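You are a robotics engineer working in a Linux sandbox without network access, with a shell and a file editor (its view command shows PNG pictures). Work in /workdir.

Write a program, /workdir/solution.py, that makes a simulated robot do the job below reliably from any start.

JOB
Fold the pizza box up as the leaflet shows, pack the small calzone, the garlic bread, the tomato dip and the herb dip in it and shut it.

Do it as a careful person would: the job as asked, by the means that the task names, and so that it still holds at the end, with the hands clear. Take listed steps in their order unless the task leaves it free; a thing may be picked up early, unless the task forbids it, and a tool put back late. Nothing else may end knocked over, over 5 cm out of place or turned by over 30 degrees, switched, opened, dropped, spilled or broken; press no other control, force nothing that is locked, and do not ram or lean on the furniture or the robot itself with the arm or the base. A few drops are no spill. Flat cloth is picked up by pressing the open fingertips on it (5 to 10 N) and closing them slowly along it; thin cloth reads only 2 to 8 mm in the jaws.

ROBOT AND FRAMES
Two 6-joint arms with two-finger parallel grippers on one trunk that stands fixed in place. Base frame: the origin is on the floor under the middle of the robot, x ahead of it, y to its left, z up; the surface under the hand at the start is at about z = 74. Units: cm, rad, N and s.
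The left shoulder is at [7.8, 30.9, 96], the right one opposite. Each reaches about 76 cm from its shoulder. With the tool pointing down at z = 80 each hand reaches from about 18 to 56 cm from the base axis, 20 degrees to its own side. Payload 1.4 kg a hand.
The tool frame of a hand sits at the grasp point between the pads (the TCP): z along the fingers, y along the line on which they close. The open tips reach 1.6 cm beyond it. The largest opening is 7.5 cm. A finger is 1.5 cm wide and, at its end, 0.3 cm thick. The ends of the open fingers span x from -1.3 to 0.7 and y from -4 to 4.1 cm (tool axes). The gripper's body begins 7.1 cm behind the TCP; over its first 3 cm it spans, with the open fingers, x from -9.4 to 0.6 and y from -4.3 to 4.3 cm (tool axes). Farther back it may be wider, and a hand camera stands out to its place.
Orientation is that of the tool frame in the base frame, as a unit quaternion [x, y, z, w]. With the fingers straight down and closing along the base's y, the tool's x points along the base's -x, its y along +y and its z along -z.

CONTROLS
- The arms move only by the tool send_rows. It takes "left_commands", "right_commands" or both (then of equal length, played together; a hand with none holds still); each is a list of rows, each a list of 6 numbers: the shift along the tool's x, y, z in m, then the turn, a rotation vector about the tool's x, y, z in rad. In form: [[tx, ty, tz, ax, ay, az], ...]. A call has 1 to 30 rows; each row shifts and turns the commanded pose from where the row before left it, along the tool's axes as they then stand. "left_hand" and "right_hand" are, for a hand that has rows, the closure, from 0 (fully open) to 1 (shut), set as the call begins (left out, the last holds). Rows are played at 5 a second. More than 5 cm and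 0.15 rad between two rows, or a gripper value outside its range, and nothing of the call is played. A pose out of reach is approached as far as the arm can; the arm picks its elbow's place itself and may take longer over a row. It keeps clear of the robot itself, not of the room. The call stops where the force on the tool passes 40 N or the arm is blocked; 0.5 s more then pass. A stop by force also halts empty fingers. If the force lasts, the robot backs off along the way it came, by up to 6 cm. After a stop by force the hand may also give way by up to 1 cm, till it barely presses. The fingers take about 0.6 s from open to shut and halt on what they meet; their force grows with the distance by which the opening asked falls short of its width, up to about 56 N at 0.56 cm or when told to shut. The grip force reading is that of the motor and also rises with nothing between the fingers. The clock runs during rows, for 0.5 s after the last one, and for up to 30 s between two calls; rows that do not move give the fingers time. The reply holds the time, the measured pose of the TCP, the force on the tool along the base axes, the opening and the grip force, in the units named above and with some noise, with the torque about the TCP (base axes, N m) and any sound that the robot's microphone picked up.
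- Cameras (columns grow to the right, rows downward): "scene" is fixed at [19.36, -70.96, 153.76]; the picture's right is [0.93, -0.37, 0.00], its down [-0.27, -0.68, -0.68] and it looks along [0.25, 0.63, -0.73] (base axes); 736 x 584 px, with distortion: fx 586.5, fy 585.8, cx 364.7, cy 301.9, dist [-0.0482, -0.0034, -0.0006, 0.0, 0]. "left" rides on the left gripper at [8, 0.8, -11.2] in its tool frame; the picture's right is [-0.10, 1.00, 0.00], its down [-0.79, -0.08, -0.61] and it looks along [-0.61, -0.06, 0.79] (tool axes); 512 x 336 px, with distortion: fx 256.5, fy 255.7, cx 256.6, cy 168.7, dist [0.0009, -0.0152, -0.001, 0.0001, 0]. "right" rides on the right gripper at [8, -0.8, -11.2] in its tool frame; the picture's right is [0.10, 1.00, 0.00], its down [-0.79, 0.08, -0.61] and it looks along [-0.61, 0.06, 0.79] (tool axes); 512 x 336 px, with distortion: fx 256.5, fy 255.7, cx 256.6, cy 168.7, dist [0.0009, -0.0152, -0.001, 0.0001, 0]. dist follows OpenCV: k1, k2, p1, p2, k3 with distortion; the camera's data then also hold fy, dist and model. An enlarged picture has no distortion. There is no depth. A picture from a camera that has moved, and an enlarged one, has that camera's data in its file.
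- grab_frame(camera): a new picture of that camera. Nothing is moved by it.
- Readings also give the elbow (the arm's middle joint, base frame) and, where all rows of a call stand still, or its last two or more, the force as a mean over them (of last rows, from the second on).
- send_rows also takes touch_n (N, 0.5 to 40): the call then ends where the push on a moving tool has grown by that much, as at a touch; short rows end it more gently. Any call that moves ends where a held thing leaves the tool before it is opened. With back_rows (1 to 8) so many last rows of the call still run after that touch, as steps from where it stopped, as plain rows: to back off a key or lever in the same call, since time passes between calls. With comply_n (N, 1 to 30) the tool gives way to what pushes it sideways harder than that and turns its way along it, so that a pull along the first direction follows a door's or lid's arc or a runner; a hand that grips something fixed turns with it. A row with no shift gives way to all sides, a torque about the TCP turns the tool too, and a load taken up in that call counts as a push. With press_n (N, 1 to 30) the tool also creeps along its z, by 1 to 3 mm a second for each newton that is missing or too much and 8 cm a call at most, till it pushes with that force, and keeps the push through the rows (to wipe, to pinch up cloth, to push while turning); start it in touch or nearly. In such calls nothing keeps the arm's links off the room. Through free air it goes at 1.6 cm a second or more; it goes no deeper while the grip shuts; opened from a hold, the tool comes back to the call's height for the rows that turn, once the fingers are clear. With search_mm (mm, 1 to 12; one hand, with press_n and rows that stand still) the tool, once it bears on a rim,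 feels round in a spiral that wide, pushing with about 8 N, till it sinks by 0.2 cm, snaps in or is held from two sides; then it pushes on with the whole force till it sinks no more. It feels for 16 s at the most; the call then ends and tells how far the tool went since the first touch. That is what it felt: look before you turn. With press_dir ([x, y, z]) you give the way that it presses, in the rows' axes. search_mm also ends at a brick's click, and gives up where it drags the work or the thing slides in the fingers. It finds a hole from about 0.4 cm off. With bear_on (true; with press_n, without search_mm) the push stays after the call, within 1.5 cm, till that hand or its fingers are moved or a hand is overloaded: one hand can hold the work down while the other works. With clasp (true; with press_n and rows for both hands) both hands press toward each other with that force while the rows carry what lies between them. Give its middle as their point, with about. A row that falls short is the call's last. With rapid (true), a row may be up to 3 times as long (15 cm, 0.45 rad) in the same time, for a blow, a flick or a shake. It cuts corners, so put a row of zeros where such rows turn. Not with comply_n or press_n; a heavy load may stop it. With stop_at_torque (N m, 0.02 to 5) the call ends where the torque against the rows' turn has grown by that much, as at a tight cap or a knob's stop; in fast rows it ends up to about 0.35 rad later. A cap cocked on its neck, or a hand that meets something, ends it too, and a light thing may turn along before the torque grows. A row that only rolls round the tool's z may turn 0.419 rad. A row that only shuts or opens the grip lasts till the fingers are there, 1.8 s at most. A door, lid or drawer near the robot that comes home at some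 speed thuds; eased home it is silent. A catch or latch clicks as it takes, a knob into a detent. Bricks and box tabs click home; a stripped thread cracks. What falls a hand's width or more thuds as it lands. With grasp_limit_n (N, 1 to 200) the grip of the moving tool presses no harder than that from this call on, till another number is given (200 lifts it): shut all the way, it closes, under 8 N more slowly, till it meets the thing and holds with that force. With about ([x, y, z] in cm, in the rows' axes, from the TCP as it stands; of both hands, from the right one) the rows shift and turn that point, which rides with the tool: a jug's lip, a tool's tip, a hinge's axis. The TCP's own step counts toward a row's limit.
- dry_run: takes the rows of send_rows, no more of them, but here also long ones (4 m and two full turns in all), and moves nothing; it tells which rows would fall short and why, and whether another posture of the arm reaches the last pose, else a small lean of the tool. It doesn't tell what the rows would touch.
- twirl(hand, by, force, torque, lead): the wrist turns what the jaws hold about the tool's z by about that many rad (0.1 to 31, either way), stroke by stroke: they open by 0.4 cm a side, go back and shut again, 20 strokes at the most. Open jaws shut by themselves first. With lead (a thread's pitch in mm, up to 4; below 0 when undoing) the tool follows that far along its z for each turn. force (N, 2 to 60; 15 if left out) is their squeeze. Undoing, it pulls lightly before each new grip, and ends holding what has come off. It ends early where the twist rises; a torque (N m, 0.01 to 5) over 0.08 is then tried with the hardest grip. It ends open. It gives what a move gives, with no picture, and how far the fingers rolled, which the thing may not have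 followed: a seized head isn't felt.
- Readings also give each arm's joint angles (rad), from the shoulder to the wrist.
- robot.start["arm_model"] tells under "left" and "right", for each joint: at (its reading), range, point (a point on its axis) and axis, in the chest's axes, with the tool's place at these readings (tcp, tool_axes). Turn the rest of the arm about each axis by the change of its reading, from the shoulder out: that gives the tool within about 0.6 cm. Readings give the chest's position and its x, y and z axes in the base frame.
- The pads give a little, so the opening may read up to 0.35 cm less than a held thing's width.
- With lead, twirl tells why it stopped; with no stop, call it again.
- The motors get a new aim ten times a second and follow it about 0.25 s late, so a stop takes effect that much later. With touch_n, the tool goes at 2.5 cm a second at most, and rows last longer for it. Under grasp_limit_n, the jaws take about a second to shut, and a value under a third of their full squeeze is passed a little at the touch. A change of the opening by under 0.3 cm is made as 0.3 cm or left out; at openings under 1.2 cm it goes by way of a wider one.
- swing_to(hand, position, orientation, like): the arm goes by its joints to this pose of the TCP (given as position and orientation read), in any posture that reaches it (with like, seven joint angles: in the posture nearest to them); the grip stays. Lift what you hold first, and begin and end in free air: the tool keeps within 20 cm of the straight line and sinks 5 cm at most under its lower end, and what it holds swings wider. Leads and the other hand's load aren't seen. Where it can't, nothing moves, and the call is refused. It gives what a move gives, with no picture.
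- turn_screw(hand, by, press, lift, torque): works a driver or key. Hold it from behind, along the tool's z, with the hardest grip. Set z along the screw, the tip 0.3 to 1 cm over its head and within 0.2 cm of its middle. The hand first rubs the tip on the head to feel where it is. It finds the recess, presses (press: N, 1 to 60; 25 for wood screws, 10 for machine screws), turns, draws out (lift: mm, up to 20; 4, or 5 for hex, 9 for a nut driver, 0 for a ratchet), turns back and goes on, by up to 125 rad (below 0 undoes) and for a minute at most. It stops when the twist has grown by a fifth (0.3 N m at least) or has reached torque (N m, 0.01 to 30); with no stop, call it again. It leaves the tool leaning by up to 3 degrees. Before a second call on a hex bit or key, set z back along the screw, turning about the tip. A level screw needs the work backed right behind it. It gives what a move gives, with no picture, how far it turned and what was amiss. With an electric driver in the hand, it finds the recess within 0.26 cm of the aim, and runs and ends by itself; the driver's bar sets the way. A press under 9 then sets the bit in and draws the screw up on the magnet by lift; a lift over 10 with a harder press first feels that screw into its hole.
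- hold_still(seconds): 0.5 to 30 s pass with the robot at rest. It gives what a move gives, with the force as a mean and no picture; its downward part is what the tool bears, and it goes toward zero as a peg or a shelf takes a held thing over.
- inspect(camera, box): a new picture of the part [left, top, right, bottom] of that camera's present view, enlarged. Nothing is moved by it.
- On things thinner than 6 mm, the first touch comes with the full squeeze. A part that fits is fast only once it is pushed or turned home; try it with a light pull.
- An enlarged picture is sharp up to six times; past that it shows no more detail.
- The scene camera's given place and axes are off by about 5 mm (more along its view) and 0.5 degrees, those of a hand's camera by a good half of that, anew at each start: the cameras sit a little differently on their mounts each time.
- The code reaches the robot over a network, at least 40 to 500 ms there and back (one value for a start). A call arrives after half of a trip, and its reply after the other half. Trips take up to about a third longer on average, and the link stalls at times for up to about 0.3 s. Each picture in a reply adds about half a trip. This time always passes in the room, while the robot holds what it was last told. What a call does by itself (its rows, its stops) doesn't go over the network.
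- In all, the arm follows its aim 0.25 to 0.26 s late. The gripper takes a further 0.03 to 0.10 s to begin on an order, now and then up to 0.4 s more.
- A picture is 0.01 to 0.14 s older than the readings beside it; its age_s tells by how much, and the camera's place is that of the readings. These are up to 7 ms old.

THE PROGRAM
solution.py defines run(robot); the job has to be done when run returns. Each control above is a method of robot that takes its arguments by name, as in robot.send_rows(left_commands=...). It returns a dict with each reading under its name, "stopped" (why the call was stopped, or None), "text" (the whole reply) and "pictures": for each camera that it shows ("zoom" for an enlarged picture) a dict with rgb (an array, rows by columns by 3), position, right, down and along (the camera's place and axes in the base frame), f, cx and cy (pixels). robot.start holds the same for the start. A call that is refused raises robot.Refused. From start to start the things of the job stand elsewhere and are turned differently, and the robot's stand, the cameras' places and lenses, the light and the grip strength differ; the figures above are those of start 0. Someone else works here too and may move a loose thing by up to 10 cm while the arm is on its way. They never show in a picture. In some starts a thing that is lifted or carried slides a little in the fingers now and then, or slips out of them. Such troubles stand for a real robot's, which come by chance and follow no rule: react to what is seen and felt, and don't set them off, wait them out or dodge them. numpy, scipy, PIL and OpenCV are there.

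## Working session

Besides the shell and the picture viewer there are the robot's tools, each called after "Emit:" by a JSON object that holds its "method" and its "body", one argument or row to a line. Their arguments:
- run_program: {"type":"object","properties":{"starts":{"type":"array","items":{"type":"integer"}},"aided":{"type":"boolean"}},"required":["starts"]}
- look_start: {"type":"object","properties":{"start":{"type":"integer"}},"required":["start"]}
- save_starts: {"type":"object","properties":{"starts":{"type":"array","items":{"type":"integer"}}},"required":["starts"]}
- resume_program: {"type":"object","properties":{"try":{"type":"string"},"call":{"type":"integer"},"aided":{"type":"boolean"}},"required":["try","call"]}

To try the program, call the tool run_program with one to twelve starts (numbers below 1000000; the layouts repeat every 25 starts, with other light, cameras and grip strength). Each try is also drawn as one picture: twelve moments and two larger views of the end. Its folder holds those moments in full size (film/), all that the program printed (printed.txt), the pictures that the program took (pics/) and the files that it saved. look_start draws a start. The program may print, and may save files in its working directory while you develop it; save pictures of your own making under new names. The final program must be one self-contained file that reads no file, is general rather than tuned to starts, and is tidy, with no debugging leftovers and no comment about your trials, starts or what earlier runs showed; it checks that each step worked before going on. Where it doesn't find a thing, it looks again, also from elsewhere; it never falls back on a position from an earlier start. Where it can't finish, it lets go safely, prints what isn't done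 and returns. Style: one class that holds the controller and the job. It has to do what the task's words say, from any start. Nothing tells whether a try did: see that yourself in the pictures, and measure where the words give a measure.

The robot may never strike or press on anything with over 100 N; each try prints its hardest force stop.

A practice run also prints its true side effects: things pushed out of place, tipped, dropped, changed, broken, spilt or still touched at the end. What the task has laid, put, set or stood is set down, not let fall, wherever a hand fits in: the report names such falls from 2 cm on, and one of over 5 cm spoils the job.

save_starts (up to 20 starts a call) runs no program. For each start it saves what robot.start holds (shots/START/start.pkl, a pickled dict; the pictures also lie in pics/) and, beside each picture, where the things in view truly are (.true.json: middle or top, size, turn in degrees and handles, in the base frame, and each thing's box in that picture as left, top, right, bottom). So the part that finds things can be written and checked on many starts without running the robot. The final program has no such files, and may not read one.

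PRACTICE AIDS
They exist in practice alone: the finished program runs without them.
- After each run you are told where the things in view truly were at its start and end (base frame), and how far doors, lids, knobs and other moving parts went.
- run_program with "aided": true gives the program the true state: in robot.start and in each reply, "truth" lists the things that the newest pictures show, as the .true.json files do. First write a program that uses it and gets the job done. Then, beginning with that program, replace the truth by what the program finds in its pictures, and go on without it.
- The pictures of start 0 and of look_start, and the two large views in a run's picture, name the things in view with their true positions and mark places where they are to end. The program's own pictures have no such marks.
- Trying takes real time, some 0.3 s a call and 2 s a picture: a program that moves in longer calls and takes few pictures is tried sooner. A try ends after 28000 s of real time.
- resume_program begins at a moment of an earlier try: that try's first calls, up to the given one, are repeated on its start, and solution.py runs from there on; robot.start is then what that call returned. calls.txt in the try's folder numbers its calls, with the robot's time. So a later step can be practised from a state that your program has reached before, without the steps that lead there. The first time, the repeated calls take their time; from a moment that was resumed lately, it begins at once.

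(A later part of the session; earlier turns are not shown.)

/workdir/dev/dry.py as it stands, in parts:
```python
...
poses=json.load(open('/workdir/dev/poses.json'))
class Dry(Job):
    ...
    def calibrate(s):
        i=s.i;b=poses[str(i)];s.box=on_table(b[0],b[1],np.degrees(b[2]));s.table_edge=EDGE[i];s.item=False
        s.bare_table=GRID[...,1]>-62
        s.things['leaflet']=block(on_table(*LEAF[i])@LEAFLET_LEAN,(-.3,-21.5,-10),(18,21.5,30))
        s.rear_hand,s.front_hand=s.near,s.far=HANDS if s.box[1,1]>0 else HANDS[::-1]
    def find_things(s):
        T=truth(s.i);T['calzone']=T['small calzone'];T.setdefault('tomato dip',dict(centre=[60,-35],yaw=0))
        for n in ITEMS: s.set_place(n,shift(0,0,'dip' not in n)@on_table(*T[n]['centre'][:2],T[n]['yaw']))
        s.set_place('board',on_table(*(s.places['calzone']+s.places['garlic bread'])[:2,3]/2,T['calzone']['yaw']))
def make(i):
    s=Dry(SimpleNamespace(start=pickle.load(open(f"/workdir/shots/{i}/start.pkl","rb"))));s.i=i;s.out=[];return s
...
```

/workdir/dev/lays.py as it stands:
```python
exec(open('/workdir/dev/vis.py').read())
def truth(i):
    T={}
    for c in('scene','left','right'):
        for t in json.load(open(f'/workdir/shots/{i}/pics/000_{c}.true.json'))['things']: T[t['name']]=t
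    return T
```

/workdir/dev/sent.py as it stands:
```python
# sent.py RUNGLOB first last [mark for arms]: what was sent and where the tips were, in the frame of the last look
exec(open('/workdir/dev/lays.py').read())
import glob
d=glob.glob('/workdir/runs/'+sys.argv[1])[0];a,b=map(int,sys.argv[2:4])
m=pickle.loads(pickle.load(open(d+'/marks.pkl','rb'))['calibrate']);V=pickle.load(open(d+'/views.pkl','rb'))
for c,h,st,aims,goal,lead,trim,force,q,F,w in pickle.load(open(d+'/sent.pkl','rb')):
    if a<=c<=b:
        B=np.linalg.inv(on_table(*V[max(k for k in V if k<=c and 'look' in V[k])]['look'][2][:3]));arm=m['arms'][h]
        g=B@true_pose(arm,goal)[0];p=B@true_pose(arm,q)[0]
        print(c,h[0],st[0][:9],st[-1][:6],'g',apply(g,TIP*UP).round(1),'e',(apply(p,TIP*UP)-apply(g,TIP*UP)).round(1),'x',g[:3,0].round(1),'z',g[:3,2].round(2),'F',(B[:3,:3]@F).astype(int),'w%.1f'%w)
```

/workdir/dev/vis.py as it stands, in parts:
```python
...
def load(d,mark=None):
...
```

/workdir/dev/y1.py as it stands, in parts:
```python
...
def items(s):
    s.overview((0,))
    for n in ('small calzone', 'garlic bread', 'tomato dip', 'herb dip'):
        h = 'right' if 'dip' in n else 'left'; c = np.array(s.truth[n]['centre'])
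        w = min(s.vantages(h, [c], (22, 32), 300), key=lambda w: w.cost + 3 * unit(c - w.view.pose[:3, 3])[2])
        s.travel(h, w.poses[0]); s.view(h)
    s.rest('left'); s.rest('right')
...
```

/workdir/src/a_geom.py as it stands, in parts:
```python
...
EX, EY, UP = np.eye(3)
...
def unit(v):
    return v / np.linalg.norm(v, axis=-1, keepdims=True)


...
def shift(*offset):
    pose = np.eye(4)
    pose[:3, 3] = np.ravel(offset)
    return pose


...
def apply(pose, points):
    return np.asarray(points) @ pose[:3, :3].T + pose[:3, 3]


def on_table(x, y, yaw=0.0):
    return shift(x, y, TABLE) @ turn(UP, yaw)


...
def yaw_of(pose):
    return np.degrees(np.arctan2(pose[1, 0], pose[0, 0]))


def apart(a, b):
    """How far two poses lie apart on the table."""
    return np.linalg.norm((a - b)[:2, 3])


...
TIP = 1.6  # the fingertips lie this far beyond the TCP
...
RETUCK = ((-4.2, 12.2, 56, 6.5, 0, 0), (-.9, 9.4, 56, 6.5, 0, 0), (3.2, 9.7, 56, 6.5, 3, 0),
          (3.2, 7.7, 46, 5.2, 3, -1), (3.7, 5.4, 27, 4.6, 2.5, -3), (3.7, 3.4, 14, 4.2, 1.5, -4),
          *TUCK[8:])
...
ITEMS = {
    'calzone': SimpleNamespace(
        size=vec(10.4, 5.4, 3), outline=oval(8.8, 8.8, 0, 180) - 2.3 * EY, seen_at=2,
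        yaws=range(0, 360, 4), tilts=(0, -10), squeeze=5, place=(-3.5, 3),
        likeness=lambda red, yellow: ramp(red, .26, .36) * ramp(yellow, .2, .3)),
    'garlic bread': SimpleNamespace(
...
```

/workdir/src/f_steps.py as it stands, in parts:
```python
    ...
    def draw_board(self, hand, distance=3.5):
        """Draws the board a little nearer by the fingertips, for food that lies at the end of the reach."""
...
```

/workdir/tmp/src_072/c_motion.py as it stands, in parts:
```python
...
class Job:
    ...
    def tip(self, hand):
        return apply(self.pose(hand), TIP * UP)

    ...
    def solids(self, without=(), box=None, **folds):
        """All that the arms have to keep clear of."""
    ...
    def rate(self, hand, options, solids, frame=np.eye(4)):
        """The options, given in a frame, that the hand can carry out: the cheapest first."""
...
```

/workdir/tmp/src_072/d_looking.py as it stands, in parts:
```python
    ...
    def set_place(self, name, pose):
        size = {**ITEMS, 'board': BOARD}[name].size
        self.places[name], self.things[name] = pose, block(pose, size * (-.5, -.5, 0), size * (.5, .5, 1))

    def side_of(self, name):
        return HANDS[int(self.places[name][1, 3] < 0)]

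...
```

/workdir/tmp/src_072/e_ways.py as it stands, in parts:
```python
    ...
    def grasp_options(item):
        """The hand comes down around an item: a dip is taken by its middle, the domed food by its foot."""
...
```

```bash
cd /workdir && for d in runs/069_* runs/07[012]_*; do s=$(grep -E "carry |picked|left the tool| set |drawn|FAIL.*pack|== (make_room|fold_flap|calzone|garlic|tomato|herb)" $d/log.txt | awk '/carry/{c=1} /== make_room/{c=0} /== herb/{c=0} c&&!/==/{print} /drawn/&&!c{print}' | sed -E 's/^carry ([a-z]).*[a-z] ([0-9.]+) [0-9.]+ [0-9.]+ \[.*/ \1\2/; s/ picked ([0-9.]+) N . \[[^]]* ([-0-9.]+) ?\] e.*F \[[-0-9]+ [-0-9]+ ([-0-9]+)\] w(.*)/(\1N z\2 F\3 w\4)/; s/^!! [0-9]+ stopped in row ([0-9]+).*/SLIP\1/; s/^ set.*w(.*)/>\1/; s/ drawn.*/D/; s/FAIL.*/FAIL/' | tr -d '\n'); [ -n "$s" ] && echo "${d#runs/}: $s"; done | sed 's/_start/_/' | cut -c1-330
```

```text
069_28:  t0.0(6.7N z1. F0 w4.52)>4.52 c0.0(5.9N z1. F2 w4.64)>4.64 g0.0(3.8N z1. F5 w3.80)>3.80 t0.0(4.0N z1.1 F0 w4.56)>4.48 h0.0(6.9N z1. F0 w4.50)>4.52
069_33:  h0.0(5.4N z1.1 F0 w4.62)>4.62 c4.1(4.2N z2. F2 w4.76)>4.76 g2.0(3.7N z1.7 F4 w3.98)>3.98 t4.1(6.3N z1.7 F0 w4.62)>4.62 h0.0(6.0N z1.4 F0 w4.52)>4.49
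069_34:  h0.0(5.6N z1.1 F0 w4.59)>4.59 t0.6(4.9N z0.8 F2 w4.56)>4.56 c8.6(4.5N z1.5 F3 w4.87)>4.84 g3.6(4.1N z1.8 F2 w3.95)>3.95 t0.4(5.2N z1. F1 w4.59)>4.56 h0.0(8.9N z0.9 F0 w4.54)>4.54
069_35:  h0.1(8.2N z0.9 F0 w4.47)>4.47 t0.0(7.5N z1.1 F0 w4.53)>4.53 c2.5(3.0N z1.7 F2 w4.74)>4.77 g0.5(6.4N z1.2 F4 w3.57)>3.57 t0.0(9.3N z1. F0 w4.47)>4.47 h0.4(8.2N z0.7 F0 w4.53)>4.53
069_37:  c0.0(3.3N z1. F1 w4.82)SLIP3SLIP3 c0.0(6.9N z1. F3 w4.55)>4.55 g0.4(7.2N z1.2 F3 w3.65)>3.65 t0.0(5.5N z1.1 F0 w4.62)>4.63 h5.9 h6.5 h6.3 h6.5FAIL h5.9(6.4N z1.6 F0 w4.32)>4.32
069_40:  h0.2(7.4N z1.4 F1 w4.58)>4.58 c4.9(3.7N z1.7 F1 w4.74)SLIP12 c1.7(4.1N z0.3 F4 w4.78)>4.78 g1.4(5.7N z1.3 F3 w3.70)>3.70 t2.8(5.2N z1. F1 w4.61)>4.61 h0.4 h0.9(8.0N z0.9 F3 w4.54)>4.54
069_41:  t0.0(6.1N z1.3 F0 w4.62)>4.59
069_45:  h0.0(7.2N z1.2 F0 w4.64)>4.64
069_46:  h0.0(5.0N z1.1 F0 w4.60)>4.60 t0.0(7.2N z1.2 F0 w4.57)>4.57 g1.3(5.6N z1.1 F2 w3.67)>3.67 c8.7SLIP8(39.7N z2. F0 w0.00)FAILFAILFAIL
069_48:  h0.0(6.5N z0.8 F0 w4.61)>4.61 t0.0(6.9N z1.3 F0 w4.61)>4.58 c0.0(2.8N z1. F0 w4.90)>4.90 g0.6(5.8N z1.1 F0 w3.71)>3.71 t0.0(6.1N z1. F0 w4.58)>4.58 h0.0(8.6N z1.3 F0 w4.58)>4.58
069_49:  t0.0(6.8N z0.7 F0 w4.53)>4.53 h0.3(8.1N z1. F0 w4.46)>4.46 c5.3(3.2N z1.4 F1 w4.53)SLIP7 c4.3 c4.2 c4.9 c4.3FAIL c4.2(4.1N z1.5 F0 w4.74)>4.74 g0.3(3.9N z1.1 F3 w3.88)>3.88 t0.0(8.6N z0.8 F0 w4.43)>4.43 h0.0(5.9N z1.2 F0 w4.53)>4.53
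070_51:  c0.0(5.8N z1.1 F2 w4.62)>4.62 g0.0(6.1N z1.1 F3 w3.76)>3.74 t0.0(4.9N z1. F3 w4.62)>4.62 h0.0(6.0N z1.1 F0 w4.60)>4.60
070_52:  t0.0(6.7N z1.1 F0 w4.62)>4.61
070_54:  t0.0(5.8N z1. F0 w4.62)>4.62 c0.0(4.5N z0.9 F4 w4.81)>4.80 g1.5(5.2N z1.2 F2 w3.74)>3.74 t0.0(4.0N z1.2 F0 w4.58)>4.58 h0.0(5.6N z0.9 F0 w4.59)>4.59
070_59:  h0.0(4.8N z0.9 F2 w4.58)>4.58 t0.6(7.5N z0.8 F3 w4.51)>4.51 c9.4(4.0N z1.3 F1 w4.87)>4.87 g3.6(5.3N z1.7 F0 w3.60)>3.57 t0.4(4.1N z0.4 F1 w4.58)>4.58 h0.0(7.1N z1.1 F0 w4.51)>4.51
070_61:  t0.4(5.2N z1. F0 w4.59)>4.59 h0.0(7.2N z1. F0 w4.51)>4.51 c0.0(6.4N z1. F2 w4.62)>4.62 g0.6(6.4N z1.3 F1 w3.72)>3.72 t0.5(9.5N z0.9 F0 w4.42)>4.42 h0.0 h0.0(4.4N z1.1 F0 w4.59)>4.59
070_63:  h0.0(7.1N z1.1 F0 w4.54)>4.54 t1.0 t2.1(5.1N z1.3 F0 w4.61)>4.61 c0.0(4.6N z1.3 F0 w4.74)>4.74 g0.0(5.5N z1. F2 w3.68)>3.68 t0.5(7.5N z0.5 F1 w4.54)>4.54 h0.0(9.0N z1.1 F0 w4.51)>4.48
070_64:  t0.0(5.0N z1. F0 w4.58)>4.58 h0.0(8.8N z1.2 F1 w4.58)>4.58 c0.2(5.1N z1.1 F3 w4.76)>4.76 g2.0(5.7N z1.5 F2 w3.67)>3.71 t0.0(8.2N z1. F3 w4.51)>4.51 h0.0(5.1N z1.2 F0 w4.58)>4.58
070_66:  t0.0(4.4N z0.7 F1 w4.58)>4.58DD c8.4(6.0N z2.1 F2 w4.49)>4.49 g3.0(6.2N z1.7 F2 w3.71)>3.52 t0.4(7.4N z1. F0 w4.53)>4.53 h2.0(5.5N z0.6 F0 w4.58)>4.58
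070_67:  h0.0(4.9N z1. F0 w4.62)>4.65 c0.0(6.4N z0.9 F2 w4.68)>4.68 g0.2(4.3N z1. F4 w3.75)>3.75 t1.5(6.9N z1.1 F0 w4.62)>4.62 h0.0(8.6N z0.7 F0 w4.47)>4.47
070_68:  c0.0(3.5N z0.9 F2 w4.90)>4.60 g0.0(3.4N z1. F0 w3.92)>3.92 t0.0(4.3N z1.1 F2 w4.62)>4.62 h0.4(5.2N z1.2 F0 w4.60)>4.60
070_70:  h0.0(5.6N z1. F1 w4.60)>4.60 c0.0(4.3N z1. F3 w4.83)>4.83 g0.1(5.5N z1.2 F3 w3.69)>3.69 t0.0(8.2N z0.9 F4 w4.52)>4.52 h0.0(6.9N z1. F0 w4.48)>4.48
070_71:  h0.0(5.0N z0.8 F1 w4.62)>4.62 t0.0(4.8N z0.8 F1 w4.60)>4.60DD g1.2(5.3N z1.3 F0 w3.70)>3.70 c7.1(4.5N z1.3 F2 w4.25)SLIP7 c6.0 c5.6(4.2N z1.1 F5 w4.51)>4.58 t0.0(4.9N z1. F0 w4.60)>4.60 h0.0(7.3N z1. F0 w4.53)>4.53
071_50:  h0.4(9.2N z0.9 F1 w4.61)>4.59 t0.0(6.6N z0.9 F0 w4.52)>4.52 c0.0(6.7N z1. F0 w4.61)>4.62 g0.0(6.2N z0.9 F1 w3.71)>3.71 t0.0(7.0N z0.9 F0 w4.51)>4.51 h0.6(4.6N z1. F1 w4.61)>4.57
071_53:  t0.0(5.5N z1.1 F0 w4.59)>4.59 c0.0(6.3N z0.9 F0 w4.59)>4.59 g0.0(5.5N z1. F0 w3.67)>3.64 t0.0(5.3N z0.9 F0 w4.59)>4.59 h0.0(7.6N z1.2 F1 w4.51)>4.51
071_55:  h0.0(6.0N z1.1 F0 w4.53)>4.55 t0.0(4.8N z1. F0 w4.61)>4.61 c0.2(6.6N z1. F0 w4.64)>4.63 g0.0(5.3N z1.1 F0 w3.71)>3.71 t0.0(4.7N z1. F1 w4.60)>4.60 h0.0(6.5N z1.1 F-1 w4.51)>4.51
071_58:  h0.0(5.7N z0.9 F2 w4.61)>4.61 c4.0(3.7N z1.9 F1 w4.80)>4.80 g2.1(5.9N z1.7 F1 w3.77)>3.77 t4.1 t4.1(5.8N z2. F-1 w4.61)>4.61 h0.0(6.0N z1.4 F0 w4.61)>4.61
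071_60:  h0.1(7.1N z1. F0 w4.53)>4.51 t0.0(7.9N z0.9 F0 w4.50)>4.50 c2.5(5.1N z1.6 F0 w4.58)>4.58 g0.5(5.5N z1.2 F3 w3.70)>3.69 t0.0(6.7N z1. F0 w4.51)>4.51 h0.4(6.4N z1.1 F0 w4.62)>4.62
071_62:  c0.0(5.1N z1.1 F2 w4.62)>4.62 g0.4(3.8N z1.2 F4 w3.91)>3.91 t0.0(4.9N z1. F0 w4.60)>4.60 h6.0 h6.4(6.6N z3.1 F0 w4.62)>4.68
071_65:  h0.2(5.9N z1.5 F0 w4.61)>4.61 c5.3(4.8N z1.8 F1 w4.60)>4.60 g1.5(4.2N z1.3 F2 w3.70)>3.70 t2.8 t3.0(5.6N z1.1 F1 w4.58)>4.58 h0.4(8.1N z1.2 F0 w4.56)>4.56
071_72:  h1.2(5.4N z1.3 F2 w4.62)>4.62 c0.3(5.5N z1.2 F3 w4.69)>4.69 g2.6(5.6N z1.5 F1 w3.71)>3.71 t0.0(7.3N z1.3 F0 w4.54)>4.54 h0.4(7.4N z1.6 F0 w4.53)>4.52
071_73:  h0.0(6.7N z1. F2 w4.62)>4.62 t0.0(7.6N z1.1 F3 w4.63)>4.63 c0.0(3.4N z1.1 F2 w4.90)>4.88 g0.6(6.8N z1.4 F3 w3.70)>3.74 t0.0(4.6N z1.1 F1 w4.58)>4.58 h0.0(9.5N z1. F2 w4.58)>4.58
071_76:  c0.0(6.8N z0.9 F0 w4.62)>4.62 g0.0(5.9N z0.9 F3 w3.71)>3.71 t0.0(5.2N z0.9 F2 w4.60)>4.59 h0.0(5.6N z1.2 F0 w4.62)>4.62
071_77:  t0.0(8.3N z1.1 F1 w4.58)>4.58
071_89:  t0.0(5.3N z1. F1 w4.61)>4.61 h0.0(8.8N z1. F0 w4.54)>4.54 c0.2(3.2N z1.1 F2 w4.93)>4.43 g2.0(5.3N z1.5 F3 w3.67)>3.67 t0.0(5.2N z1. F0 w4.61)>4.61 h0.0(8.8N z1.1 F0 w4.57)>4.57
072_102:  t0.0(7.7N z1. F4 w4.58)>4.58
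072_56:  t0.0(7.3N z1.1 F2 w4.62)>4.62 c0.4(4.4N z1. F0 w4.88)>4.88 g0.0(5.9N z0.8 F2 w3.68)>3.68 t0.0(7.1N z1. F4 w4.62)>4.62 h0.0(6.1N z1.1 F2 w4.60)>4.60
072_57:  h0.4(6.0N z0.7 F0 w4.62)>4.59 c0.5(3.8N z1.1 F4 w4.80)SLIP4 c0.1(5.6N z1. F0 w4.56)>4.56 g0.0(6.2N z0.9 F4 w3.69)>3.66 t0.0(5.2N z1. F1 w4.59)>4.59 h0.5(8.2N z1.1 F0 w4.53)>4.53
072_69:  c0.8(5.4N z1. F0 w4.58)SLIP7 c0.0(3.8N z0.4 F16 w4.45)>4.36 g1.6(5.3N z1.7 F1 w3.83)>3.83 t0.0(6.2N z1.2 F0 w4.62)>4.60 h0.0(4.9N z1.1 F0 w4.59)>4.59
072_74:  t0.0(5.0N z1. F0 w4.62)>4.62 h0.2(4.6N z1.1 F0 w4.59)>4.59 c4.6(3.4N z1.5 F1 w4.72)>4.72 g0.4(5.1N z1.1 F3 w3.70)>3.70 t0.0(5.3N z1. F0 w4.62)>4.59 h0.0(5.3N z1.1 F0 w4.59)>4.59
072_79:  t0.0(5.1N z1. F1 w4.62)>4.62 c0.0(6.6N z1.1 F-1 w4.62)>4.62 g1.4(5.5N z1.2 F1 w3.74)>3.76 t0.0(6.9N z0.9 F0 w4.56)>4.56 h0.0(7.8N z1.1 F0 w4.56)>4.56
072_83:  h0.0(4.7N z1. F0 w4.60)>4.60 c4.0(3.4N z2. F0 w4.68)SLIP4 c4.1(4.3N z2. F0 w4.56)>4.56 g2.0(5.8N z1.4 F3 w3.71)>3.71 t4.1 t4.1(7.4N z2.6 F0 w4.52)>4.60 h0.0(6.3N z1.1 F0 w4.49)>4.49
072_84:  h0.0(7.1N z1. F3 w4.62)>4.62 t0.6(5.3N z0.8 F0 w4.60)>4.60 c10.3(4.1N z1.3 F0 w4.50)SLIP8FAILFAILFAIL
072_90:  h0.4(9.0N z1. F0 w4.42)>4.42 c5.4 c5.6(3.2N z1.8 F2 w4.78)>4.78 g1.4(5.3N z1.3 F4 w3.67)>3.67 t3.1 t3.0(5.1N z1.1 F2 w4.55)>4.55 h0.5 h0.6 h0.6(5.0N z1. F2 w4.55)>4.55
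072_91:  t0.0(5.5N z1.2 F0 w4.59)>4.59DD c5.7(3.5N z1.9 F2 w4.77)>4.80 g1.9(5.0N z1.4 F5 w3.72)>3.72 t0.4(5.5N z1. F0 w4.59)>4.59 h2.1 h2.1(5.8N z0.7 F0 w4.62)>4.62
072_96:  h0.0(8.6N z1.2 F2 w4.59)>4.59 t0.0(8.1N z1.1 F0 w4.56)>4.58DD g1.6(7.2N z1.2 F1 w3.71)>3.71 c8.7SLIP12(0.1N z1.2 F1 w0.00)FAILFAILFAIL
```

```bash
cd /workdir && export OMP_NUM_THREADS=1
python3 dev/sent.py 072_start96 1066 1085 | cut -c1-170; echo; python3 dev/sent.py 072_start91 0 3000 | grep -E "draw_boar|press +(travel|follow)" | tail -8 | cut -c1-170; python3 - <<'E'
import pickle,numpy as np
np.set_printoptions(precision=2,suppress=True)
for r in ('072_start96','070_start71','072_start91','070_start66'):
    P=pickle.load(open(f'runs/{r}/pics.pkl','rb'));last=None
    for c,p,_,t in P:
        for n,v in t.items():
            if 'board' in n and v['t']==c:
                s=str({k:v[k] for k in v if k not in('t','box','name')})
                if s!=last: print(r,c,s[:200]);last=s
    M=pickle.load(open(f'runs/{r}/marks.pkl','rb'))
    k=list(M)[3] if isinstance(M,dict) else None
    print(type(M),list(M)[:4] if k else '', )
    m=M[k]; b=m['places']['board']; print('est',b[:3,3],np.degrees(np.arctan2(b[1,0],b[0,0])))
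E
```

```text
1069 r rest travel g [-13.5 -24.7  19. ] e [0.2 0.2 0.1] x [-0.9 -0.5 -0.2] z [ 0.15  0.09 -0.98] F [ 1 -1  0] w7.5
1071 l press travel g [21.5 48.8  4.3] e [-0.2 -0.3 -0.3] x [-0.8 -0.  -0.6] z [ 0.59  0.03 -0.81] F [-2  0  0] w0.0
1073 l draw_boar follow g [21.5 48.8  1.3] e [ 0.4 -0.2  0.6] x [-0.8 -0.  -0.6] z [ 0.59  0.03 -0.81] F [0 0 1] w0.0
1075 l press follow g [21.5 48.8  1.3] e [-0.  -0.2 -0.2] x [-0.8 -0.  -0.6] z [ 0.59  0.03 -0.81] F [0 1 5] w0.0
1077 l press follow g [21.5 48.8  1.3] e [-0.2 -0.2 -0.5] x [-0.8 -0.  -0.6] z [ 0.59  0.03 -0.81] F [-2  0 12] w0.0
1079 l pack follow g [18.  48.5  1.3] e [-0.4 -0.3 -1.2] x [-0.8 -0.  -0.6] z [ 0.59  0.03 -0.81] F [5 1 2] w0.0
1081 l pack follow g [18.2 48.6  1.3] e [-0.9 -0.3 -1.4] x [-0.8 -0.  -0.6] z [ 0.59  0.03 -0.81] F [0 0 6] w0.0
1083 l draw_boar grip g [17.3 48.3 -0.1] e [0.3 0.  0.2] x [-0.8 -0.1 -0.6] z [ 0.56  0.03 -0.83] F [-1  0  1] w0.0
1085 l draw_boar grip g [17.3 48.3 -0.1] e [0.3 0.  0.3] x [-0.8 -0.1 -0.6] z [ 0.56  0.03 -0.83] F [-1  0  1] w0.0

072_start96 17 {'centre': [68.7, 43.2, 74.5], 'size': [11.5, 27.0, 1.0], 'yaw': 101.0, 'tilt': 0, 'foot_top_z': [74.0, 75.0]}
072_start96 1176 {'centre': [68.8, 43.3, 74.5], 'size': [11.5, 27.0, 1.0], 'yaw': 101.0, 'tilt': 0, 'foot_top_z': [74.0, 75.0]}
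<class 'dict'> ['calibrate', 'find_things', 'make_room', 'start_sides']Traceback (most recent call last):
  File "/workdir/dev/sent.py", line 8, in <module>
    B=np.linalg.inv(on_table(*V[max(k for k in V if k<=c and 'look' in V[k])]['look'][2][:3]));arm=m['arms'][h]
                                ~~~^^^^^^^^^^^^^^^^^^^^^^^^^^^^^^^^^^^^^^^^^
ValueError: max() iterable argument is empty
Traceback (most recent call last):
  File "<stdin>", line 13, in <module>
TypeError: byte indices must be integers or slices, not str
```

```bash
cd /workdir && cat dev/dry.py; cat tmp/t77.py | head -30; cat dev/build.py
```

```text
# kinematic dry run of all steps on layouts (no physics, truth instead of vision): dry.py 0 1 2
exec(open('/workdir/dev/lays.py').read())
import traceback
EDGE=[25,18,17,17,21,21,19,25,30,22,25,25,30,25,21,29,29,27,19,31,25,25,23,30,24]
EDGE[22]=30.5;EDGE[23]=25;EDGE[24]=24
LEAF=[(63.5,-8,2),(63.5,-17,13),(60.4,2,1),(61.5,-5,-4),(65,-1.5,-5),(61,4.6,3),(61,-15,8),(69,-17,13),(65.6,6.6,-10),(71.4,-6,-8),(66.7,10.5,-11),(70,2,0),(71.5,-5,5),(68.6,6,-4),(60.4,13,9),(75.7,17,9),(76.5,4.6,1),(67,-10,-8),(64.7,-15.6,1),(70.5,-15,2),(62.3,-9.7,4),(68.8,10.5,-12),(72,-9,-7),(64.3,-5,-13),(61.3,6,-1)]
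poses=json.load(open('/workdir/dev/poses.json'))
class Dry(Job):
    def P(s,*a):
        if a[0]=='place': s.out.append('%.0f,%.0f,%.0f:%s'%(*a[1],a[2][5:]))
        if a[0] in('brace',) or a[0][:4]=='hold': s.out.append(' '.join(str(np.round(x,1)) if not isinstance(x,str) else x for x in a))
        if a[0]=='carry': s.out.append('%s[%s]z%.0f'%(a[1][:2],a[2],a[3].max()))
    def note(s,*a,**k): pass
    def call(s,*a,**k): return {'stopped':None,'text':''}
    def send(s,aims,**k):
        for h in aims:
            q=np.zeros(7);q[JOINTS]=s.arms[h].goal;s.reading[h+'_joint angles']=q
            s.reading[h+'_grip_width']=max(4.8 if s.item else .9,s.arms[h].width)
    def look(s,hand,*names): s.rest(hand)
    def seat_tabs(s): s.clicks=2;Job.seat_tabs(s)
    def view(s,*a): pass
    def spot(s,name,v): return s.places[name]
    def locate(s,name,hand): s.vantages(hand,[s.places[name][:3,3]],(24,34),30)
    def move_item(s,*a):
        s.item=True;r=Job.move_item(s,*a);s.item=False;return r
    def calibrate(s):
        i=s.i;b=poses[str(i)];s.box=on_table(b[0],b[1],np.degrees(b[2]));s.table_edge=EDGE[i];s.item=False
        s.bare_table=GRID[...,1]>-62
        s.things['leaflet']=block(on_table(*LEAF[i])@LEAFLET_LEAN,(-.3,-21.5,-10),(18,21.5,30))
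        s.rear_hand,s.front_hand=s.near,s.far=HANDS if s.box[1,1]>0 else HANDS[::-1]
    def find_things(s):
        T=truth(s.i);T['calzone']=T['small calzone'];T.setdefault('tomato dip',dict(centre=[60,-35],yaw=0))
        for n in ITEMS: s.set_place(n,shift(0,0,'dip' not in n)@on_table(*T[n]['centre'][:2],T[n]['yaw']))
        s.set_place('board',on_table(*(s.places['calzone']+s.places['garlic bread'])[:2,3]/2,T['calzone']['yaw']))
def make(i):
    s=Dry(SimpleNamespace(start=pickle.load(open(f"/workdir/shots/{i}/start.pkl","rb"))));s.i=i;s.out=[];return s
for i in map(int,sys.argv[1:]):
    s=Dry(SimpleNamespace(start=pickle.load(open(f'/workdir/shots/{i}/start.pkl','rb'))));s.i=i;s.out=[];t=time.time()
    try:
        for w,st,_ in s.steps(): st()
    except Exception:
        tb=traceback.format_exc().split('\n');s.out.append('FAIL '+' '.join([l.split(' in ')[-1] for l in tb if 'File' in l][1:])+' '+tb[-2][-60:])
    print(i,*s.out,'%.0fs'%(time.time()-t),flush=True)
import sys; sys.argv=sys.argv[:1]
exec(open('/workdir/dev/dry.py').read())
s=make(2);m=pickle.loads(pickle.load(open('/workdir/runs/071_start77/marks.pkl','rb'))['raise_sides']);s.__dict__.update(m);s.item=False;s.reading=dict(s.reading)
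t=time.time()
try:
    for w,st,_ in s.steps()[5:]: st(); print(w,round(time.time()-t),end='; ')
finally: print([o for o in s.out if o[0].isdigit()])
# usage: build.py LASTSTEP [rundir-prefix mark]...
import sys,glob,pickle,base64,zlib
src=''.join(open(f).read() for f in sorted(glob.glob('/workdir/src/[a-y]_*.py')))
state=[]
for r,mark in zip(sys.argv[2::2],sys.argv[3::2]):
    d=sorted(glob.glob('/workdir/runs/%s*'%r))[0];m=pickle.loads(pickle.load(open(d+'/marks.pkl','rb'))[mark])
    m['reading']={k:v for k,v in m['reading'].items() if k not in('pictures','truth')}
    state.append(base64.b64encode(zlib.compress(pickle.dumps(m))).decode());print(d.split('/')[-1],'call',m['calls'])
open('/workdir/solution.py','w').write(src+'\nLAST=%r\n'%sys.argv[1]+open('/workdir/dev/dev.py').read()+'\nSTATE=%r\n'%state)
```

```bash
cd /workdir && export OMP_NUM_THREADS=1; cat > tmp/far.py <<'E'
import sys; sys.argv=sys.argv[:1]
exec(open('/workdir/dev/dry.py').read())
for i in range(25):
    s=make(i);s.calibrate();s.find_things();h=s.side_of('calzone');sh=s.arms[h].point[0]
    s.box=None
    T=truth(i);bn=[n for n in T if 'board' in n][0];b=on_table(*T[bn]['centre'][:2],T[bn]['yaw']+90);s.set_place('board',b)
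    P0=dict(s.places);tw=unit((sh-b[:3,3])*(1,1,0));o=[]
    for d in (0,4,8,12):
        for n in('calzone','garlic bread','board'): s.set_place(n,shift(d*tw)@P0[n])
        c=[]
        for gone in (['calzone'],['calzone','garlic bread']):
            w=s.rate(h,s.grasp_options(ITEMS['calzone']),s.solids(gone),s.places['calzone'])
            c.append(w[0].cost if w else 99)
        if w:
            p=np.linalg.inv(s.places['calzone'])@w[0].poses[1];tip=apply(p,TIP*UP)
            o.append('%4.1f/%4.1f a%4.1f t%3.0f l%3.0f'%(*c,tip[0],np.degrees(np.arcsin(abs(p[2,1]))),np.degrees(np.arcsin(p[2,0]))))
        else: o.append('none')
        if c[0]<.3: break
    c=P0['calzone'];r=np.linalg.inv(b)@c
    if apart(c,shift(sh))>45: print('%2d b(%.0f,%.0f,%.0f) c(%.1f,%.1f) d=%.1f rel%3.0f'%(i,*b[:2,3],yaw_of(b)%180,*r[:2,3],apart(c,shift(sh)),(yaw_of(c)-np.degrees(np.arctan2(tw[1],tw[0]))+180)%360-180),' | '.join(o),flush=True)
E
python3 tmp/far.py; python3 - <<'E'
import pickle,numpy as np
for r in ('070_start71','072_start91','070_start66'):
    P=pickle.load(open(f'/workdir/runs/{r}/pics.pkl','rb'));last=None
    for c,p,_,t in P:
        for n,v in t.items():
            if 'board' in n and v['t']==c:
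                s=str((v['centre'],v['yaw']))
                if s!=last: print(r,c,s[:200]);last=s
E
grep -h drawn runs/070_start71/log.txt runs/072_start91/log.txt runs/070_start66/log.txt
```

```text
 0 b(49,38,142) c(-6.0,0.2) d=48.2 rel-48  0.1/ 0.1 a 0.0 t  0 l -8
070_start71 17 ([68.7, 43.2, 74.5], 101.0)
070_start71 1106 ([67.4, 43.1, 74.5], 101.0)
070_start71 1156 ([67.5, 43.1, 74.5], 101.0)
072_start91 17 ([63.6, 48.2, 74.5], 52.0)
072_start91 1159 ([60.6, 47.4, 74.5], 53.0)
072_start91 1217 ([60.6, 47.4, 74.5], 54.0)
070_start66 17 ([63.6, 48.1, 74.5], 52.0)
070_start66 1226 ([63.1, 48.0, 74.5], 53.0)
 drawn l [20. 51.5 1.2] e [1.3 0.2 -0.2] F [5 1 5] w0.00
 drawn l [18. 51.4 0.3] e [0.8 0.2 -1. ] F [5 0 3] w0.00
 drawn l [18.7 57.2 1.3] e [1.7 0.3 0.1] F [3 0 4] w0.00
 drawn l [16.8 56.8 1.4] e [1.7 0.3 0.1] F [3 0 5] w0.00
 drawn l [17.6 56.6 0.2] e [-0.1 -0.3 -1. ] F [3 0 4] w0.00
 drawn l [17.6 56.6 0.2] e [-0. -0.2 -1. ] F [2 0 5] w0.00Traceback (most recent call last):
  File "/workdir/tmp/far.py", line 6, in <module>
    T=truth(i);bn=[n for n in T if 'board' in n][0];b=on_table(*T[bn]['centre'][:2],T[bn]['yaw']+90);s.set_place('board',b)
                  ~~~~~~~~~~~~~~~~~~~~~~~~~~~~~~^^^
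IndexError: list index out of range
```

```bash
cd /workdir && export OMP_NUM_THREADS=1; sed -i "s/^    T=truth(i);bn=.*/    b=s.places['board']/" tmp/far.py; python3 tmp/far.py; python3 dev/sent.py 070_start71 1085 1104 | cut -c1-150;python3 dev/sent.py 072_start91 1138 1157 | cut -c1-150; python3 dev/sent.py 070_start66 1205 1222 | cut -c1-150; grep -h -B3 -m1 drawn runs/070_start71/log.txt runs/072_start91/log.txt runs/070_start66/log.txt | grep look
```

```text
 0 b(49,38,142) c(-6.6,0.1) d=48.2 rel-48  0.1/ 0.1 a 0.0 t  0 l -8
 2 b(55,37,7) c(-6.6,0.1) d=55.7 rel -2  1.0/ 1.0 a 0.0 t  0 l-24 |  0.4/ 0.4 a-0.0 t  0 l-16 |  0.1/ 0.1 a 0.0 t  0 l -8
 4 b(56,46,38) c(-6.6,0.1) d=46.0 rel-159  0.0/ 0.0 a 0.0 t  0 l -4
 5 b(44,52,171) c(-6.6,0.0) d=48.7 rel-39  0.2/ 0.2 a 0.0 t  0 l-12
 6 b(50,43,147) c(-6.6,0.1) d=50.7 rel-49  0.4/ 0.4 a 0.0 t  0 l-16 |  0.0/ 0.0 a-0.0 t  0 l -4
 7 b(50,45,138) c(-6.6,0.0) d=50.1 rel-61  0.4/ 0.4 a-0.0 t  0 l-16 |  0.0/ 0.0 a-0.0 t  0 l  0
 8 b(53,59,144) c(-6.5,0.1) d=58.4 rel-68  3.6/ 3.6 a-0.0 t 10 l-31 |  2.0/ 2.0 a-0.0 t  0 l-32 |  0.5/ 0.5 a 0.0 t  0 l-16 |  0.0/ 0.0 a 0.0 t  0 l  0
 9 b(64,38,80) c(-6.6,0.0) d=60.5 rel 72  8.3/ 8.3 a-0.0 t  0 l-40 |  3.0/ 3.0 a-0.0 t  0 l 24 |  1.4/ 1.4 a-0.0 t  0 l-28 |  0.1/ 0.1 a 0.0 t  0 l -8
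10 b(57,46,139) c(-6.6,0.0) d=57.1 rel-59  2.8/ 2.7 a-0.0 t  0 l-40 |  1.0/ 1.0 a-0.0 t  0 l-24 |  0.2/ 0.2 a 0.0 t  0 l-12
13 b(44,50,158) c(-6.6,-0.0) d=47.1 rel-50  0.1/ 0.1 a 0.0 t  0 l -4
14 b(52,53,87) c(-6.6,0.1) d=48.2 rel-119  0.1/ 0.1 a 0.0 t  0 l -8
15 b(60,53,156) c(-6.6,0.1) d=63.8 rel-47  6.4/ 5.1 a 0.0 t 10 l-43 |  3.4/ 3.0 a-0.0 t  0 l-40 |  1.6/ 1.6 a 0.0 t  0 l-28 |  0.6/ 0.6 a-0.0 t  0 l-20
16 b(63,48,142) c(-6.6,-0.0) d=64.0 rel-56  7.6/ 6.1 a 0.0 t 10 l-43 |  3.9/ 3.8 a 0.0 t 10 l-35 |  2.1/ 2.0 a 0.0 t  0 l-32 |  0.7/ 0.7 a 0.0 t  0 l-20
19 b(56,41,97) c(-6.6,0.1) d=52.3 rel 85  1.4/ 1.4 a 0.0 t  0 l 12 |  0.1/ 0.1 a 0.0 t  0 l  4
21 b(68,43,11) c(-6.6,0.1) d=70.1 rel -1 16.5/ 8.7 a 1.5 t 10 l-47 |  8.4/ 4.5 a 0.0 t  0 l-44 |  3.5/ 2.6 a 0.0 t  0 l-36 |  1.6/ 1.6 a 0.0 t  0 l-28
22 b(58,43,62) c(-6.6,0.0) d=49.1 rel-132  0.2/ 0.2 a-0.0 t  0 l-12
24 b(63,45,17) c(-6.6,0.0) d=65.3 rel  3  5.8/ 4.3 a 1.5 t  0 l-40 |  3.2/ 2.2 a-0.0 t  0 l-36 |  1.3/ 1.3 a-0.0 t  0 l-28 |  0.6/ 0.6 a-0.0 t  0 l-20
1085 r rest travel g [-13.5 -24.6  19. ] e [-0. -0.  0.] x [-0.9 -0.5 -0.2] z [ 0.15  0.08 -0.98] F [ 0 -1  0] w7.5
1087 l press travel g [22.2 51.6  4.3] e [-0.2  0.  -0.5] x [-0.5  0.7 -0.6] z [ 0.34 -0.48 -0.81] F [-3 -1  0] w0.0
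1089 l draw_boar follow g [22.2 51.6  1.3] e [ 0.   0.  -0.1] x [-0.5  0.7 -0.6] z [ 0.34 -0.48 -0.81] F [0 0 1] w0.0
1091 l press follow g [22.2 51.6  1.3] e [-0.1  0.1 -0.3] x [-0.5  0.7 -0.6] z [ 0.34 -0.48 -0.81] F [ 0  0 12] w0.0
1093 l pack follow g [18.7 51.3  1.3] e [ 1.3  0.2 -0.2] x [-0.5  0.7 -0.6] z [ 0.34 -0.48 -0.81] F [5 1 5] w0.0
1095 l pack follow g [17.2 51.2  1.3] e [ 0.8  0.2 -1. ] x [-0.5  0.7 -0.6] z [ 0.34 -0.48 -0.81] F [5 0 3] w0.0
1097 l draw_boar grip g [18.  51.4  0.3] e [ 0.2 -0.1  0. ] x [-0.4  0.7 -0.6] z [ 0.36 -0.47 -0.81] F [-1  0  0] w0.0
1099 l draw_boar grip g [18.  51.4  0.3] e [ 0.2 -0.1  0. ] x [-0.4  0.7 -0.6] z [ 0.36 -0.47 -0.81] F [-1  0  0] w0.0
1101 l lift_off follow g [18.  51.4  0.3] e [ 0.2 -0.1  0. ] x [-0.4  0.7 -0.6] z [ 0.36 -0.47 -0.81] F [0 0 0] w0.0
1103 l draw_boar follow g [18.  51.4  3.3] e [ 0.2 -0.1  0. ] x [-0.4  0.7 -0.6] z [ 0.36 -0.47 -0.81] F [0 0 0] w0.0
1138 l press travel g [20.4 57.8  4.2] e [-0.2 -0.  -0.5] x [-0.9 -0.3 -0.4] z [ 0.38  0.14 -0.91] F [-3  0  0] w0.0
1140 l draw_boar follow g [20.4 57.8  1.2] e [-0.2 -0.   0. ] x [-0.9 -0.3 -0.4] z [ 0.38  0.14 -0.91] F [0 0 5] w0.0
1142 l press follow g [20.4 57.8  1.2] e [-0.1 -0.   0. ] x [-0.9 -0.3 -0.4] z [ 0.38  0.14 -0.91] F [ 0 -1  5] w0.0
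1144 l press follow g [20.4 57.8  1.2] e [-0.2 -0.1 -0. ] x [-0.9 -0.3 -0.4] z [ 0.38  0.14 -0.91] F [-1  0 13] w0.0
1146 l pack follow g [17.  56.9  1.2] e [1.7 0.3 0.1] x [-0.9 -0.3 -0.4] z [ 0.38  0.14 -0.91] F [3 0 4] w0.0
1148 l pack follow g [15.1 56.4  1.2] e [1.7 0.3 0.1] x [-0.9 -0.3 -0.4] z [ 0.38  0.14 -0.91] F [3 0 5] w0.0
1150 l draw_boar grip g [16.8 56.8  1.4] e [0.3 0.1 0.1] x [-0.8 -0.3 -0.5] z [ 0.45  0.15 -0.88] F [-1  0  3] w0.0
1152 l draw_boar grip g [16.8 56.8  1.4] e [0.3 0.1 0.1] x [-0.8 -0.3 -0.5] z [ 0.45  0.15 -0.88] F [0 0 4] w0.0
1154 l lift_off follow g [16.8 56.8  1.4] e [0.3 0.1 0.1] x [-0.8 -0.3 -0.5] z [ 0.45  0.15 -0.88] F [0 0 3] w0.0
1156 l draw_boar follow g [16.8 56.8  4.4] e [ 0.2 -0.1 -0.1] x [-0.8 -0.3 -0.5] z [ 0.45  0.15 -0.88] F [ 0 -1 -1] w0.0
1205 r rest travel g [-11.6 -25.5  19. ] e [-0.1 -0.   0.1] x [-0.8 -0.5 -0.2] z [ 0.15  0.09 -0.98] F [0 0 0] w7.5
1207 l press travel g [21.1 57.7  4.2] e [ 0.1 -0.1 -0.2] x [-0.9 -0.3 -0.4] z [ 0.38  0.13 -0.91] F [-4  0  0] w0.0
1209 l draw_boar follow g [21.1 57.7  1.2] e [ 0.  -0.1 -0. ] x [-0.9 -0.3 -0.4] z [ 0.38  0.13 -0.91] F [-1  0  3] w0.0
1211 l press follow g [21.1 57.7  1.2] e [-0.2 -0.1 -0.2] x [-0.9 -0.3 -0.4] z [ 0.38  0.13 -0.91] F [ 0 -1 14] w0.0
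1213 l pack follow g [17.7 56.9  1.2] e [-0.1 -0.3 -1. ] x [-0.9 -0.3 -0.4] z [ 0.38  0.13 -0.91] F [3 0 4] w0.0
1215 l pack follow g [17.6 56.8  1.2] e [-0.  -0.2 -1. ] x [-0.9 -0.3 -0.4] z [ 0.38  0.13 -0.91] F [2 0 5] w0.0
1217 l draw_boar grip g [17.6 56.6  0.2] e [ 0.2 -0.2  0. ] x [-0.9 -0.3 -0.4] z [ 0.39  0.13 -0.91] F [0 0 3] w0.0
1219 l draw_boar grip g [17.6 56.6  0.2] e [ 0.2 -0.2  0. ] x [-0.9 -0.3 -0.4] z [ 0.39  0.13 -0.91] F [-1  0  3] w0.0
1221 l lift_off follow g [17.6 56.6  0.2] e [ 0.2 -0.2  0. ] x [-0.9 -0.3 -0.4] z [ 0.39  0.13 -0.91] F [-1  0  3] w0.0
look 1070 0.80 [39.6 -11.6 6.3] rfe=99(90)
look 1083 0.82 [39.7 -11.5 6.4] ba=6(6) li=13(12)
look 1121 0.63 [39.5 -12. 1.3] rfe=99(90)
look 1134 0.76 [39.7 -11.9 1.3] ba=10(10) li=17(17) lfe=96(90)
look 1190 0.73 [39.7 -11.8 2. ] rfe=99(90)
look 1203 0.74 [39.7 -11.6 2. ] ba=6(5) li=16(16)
```

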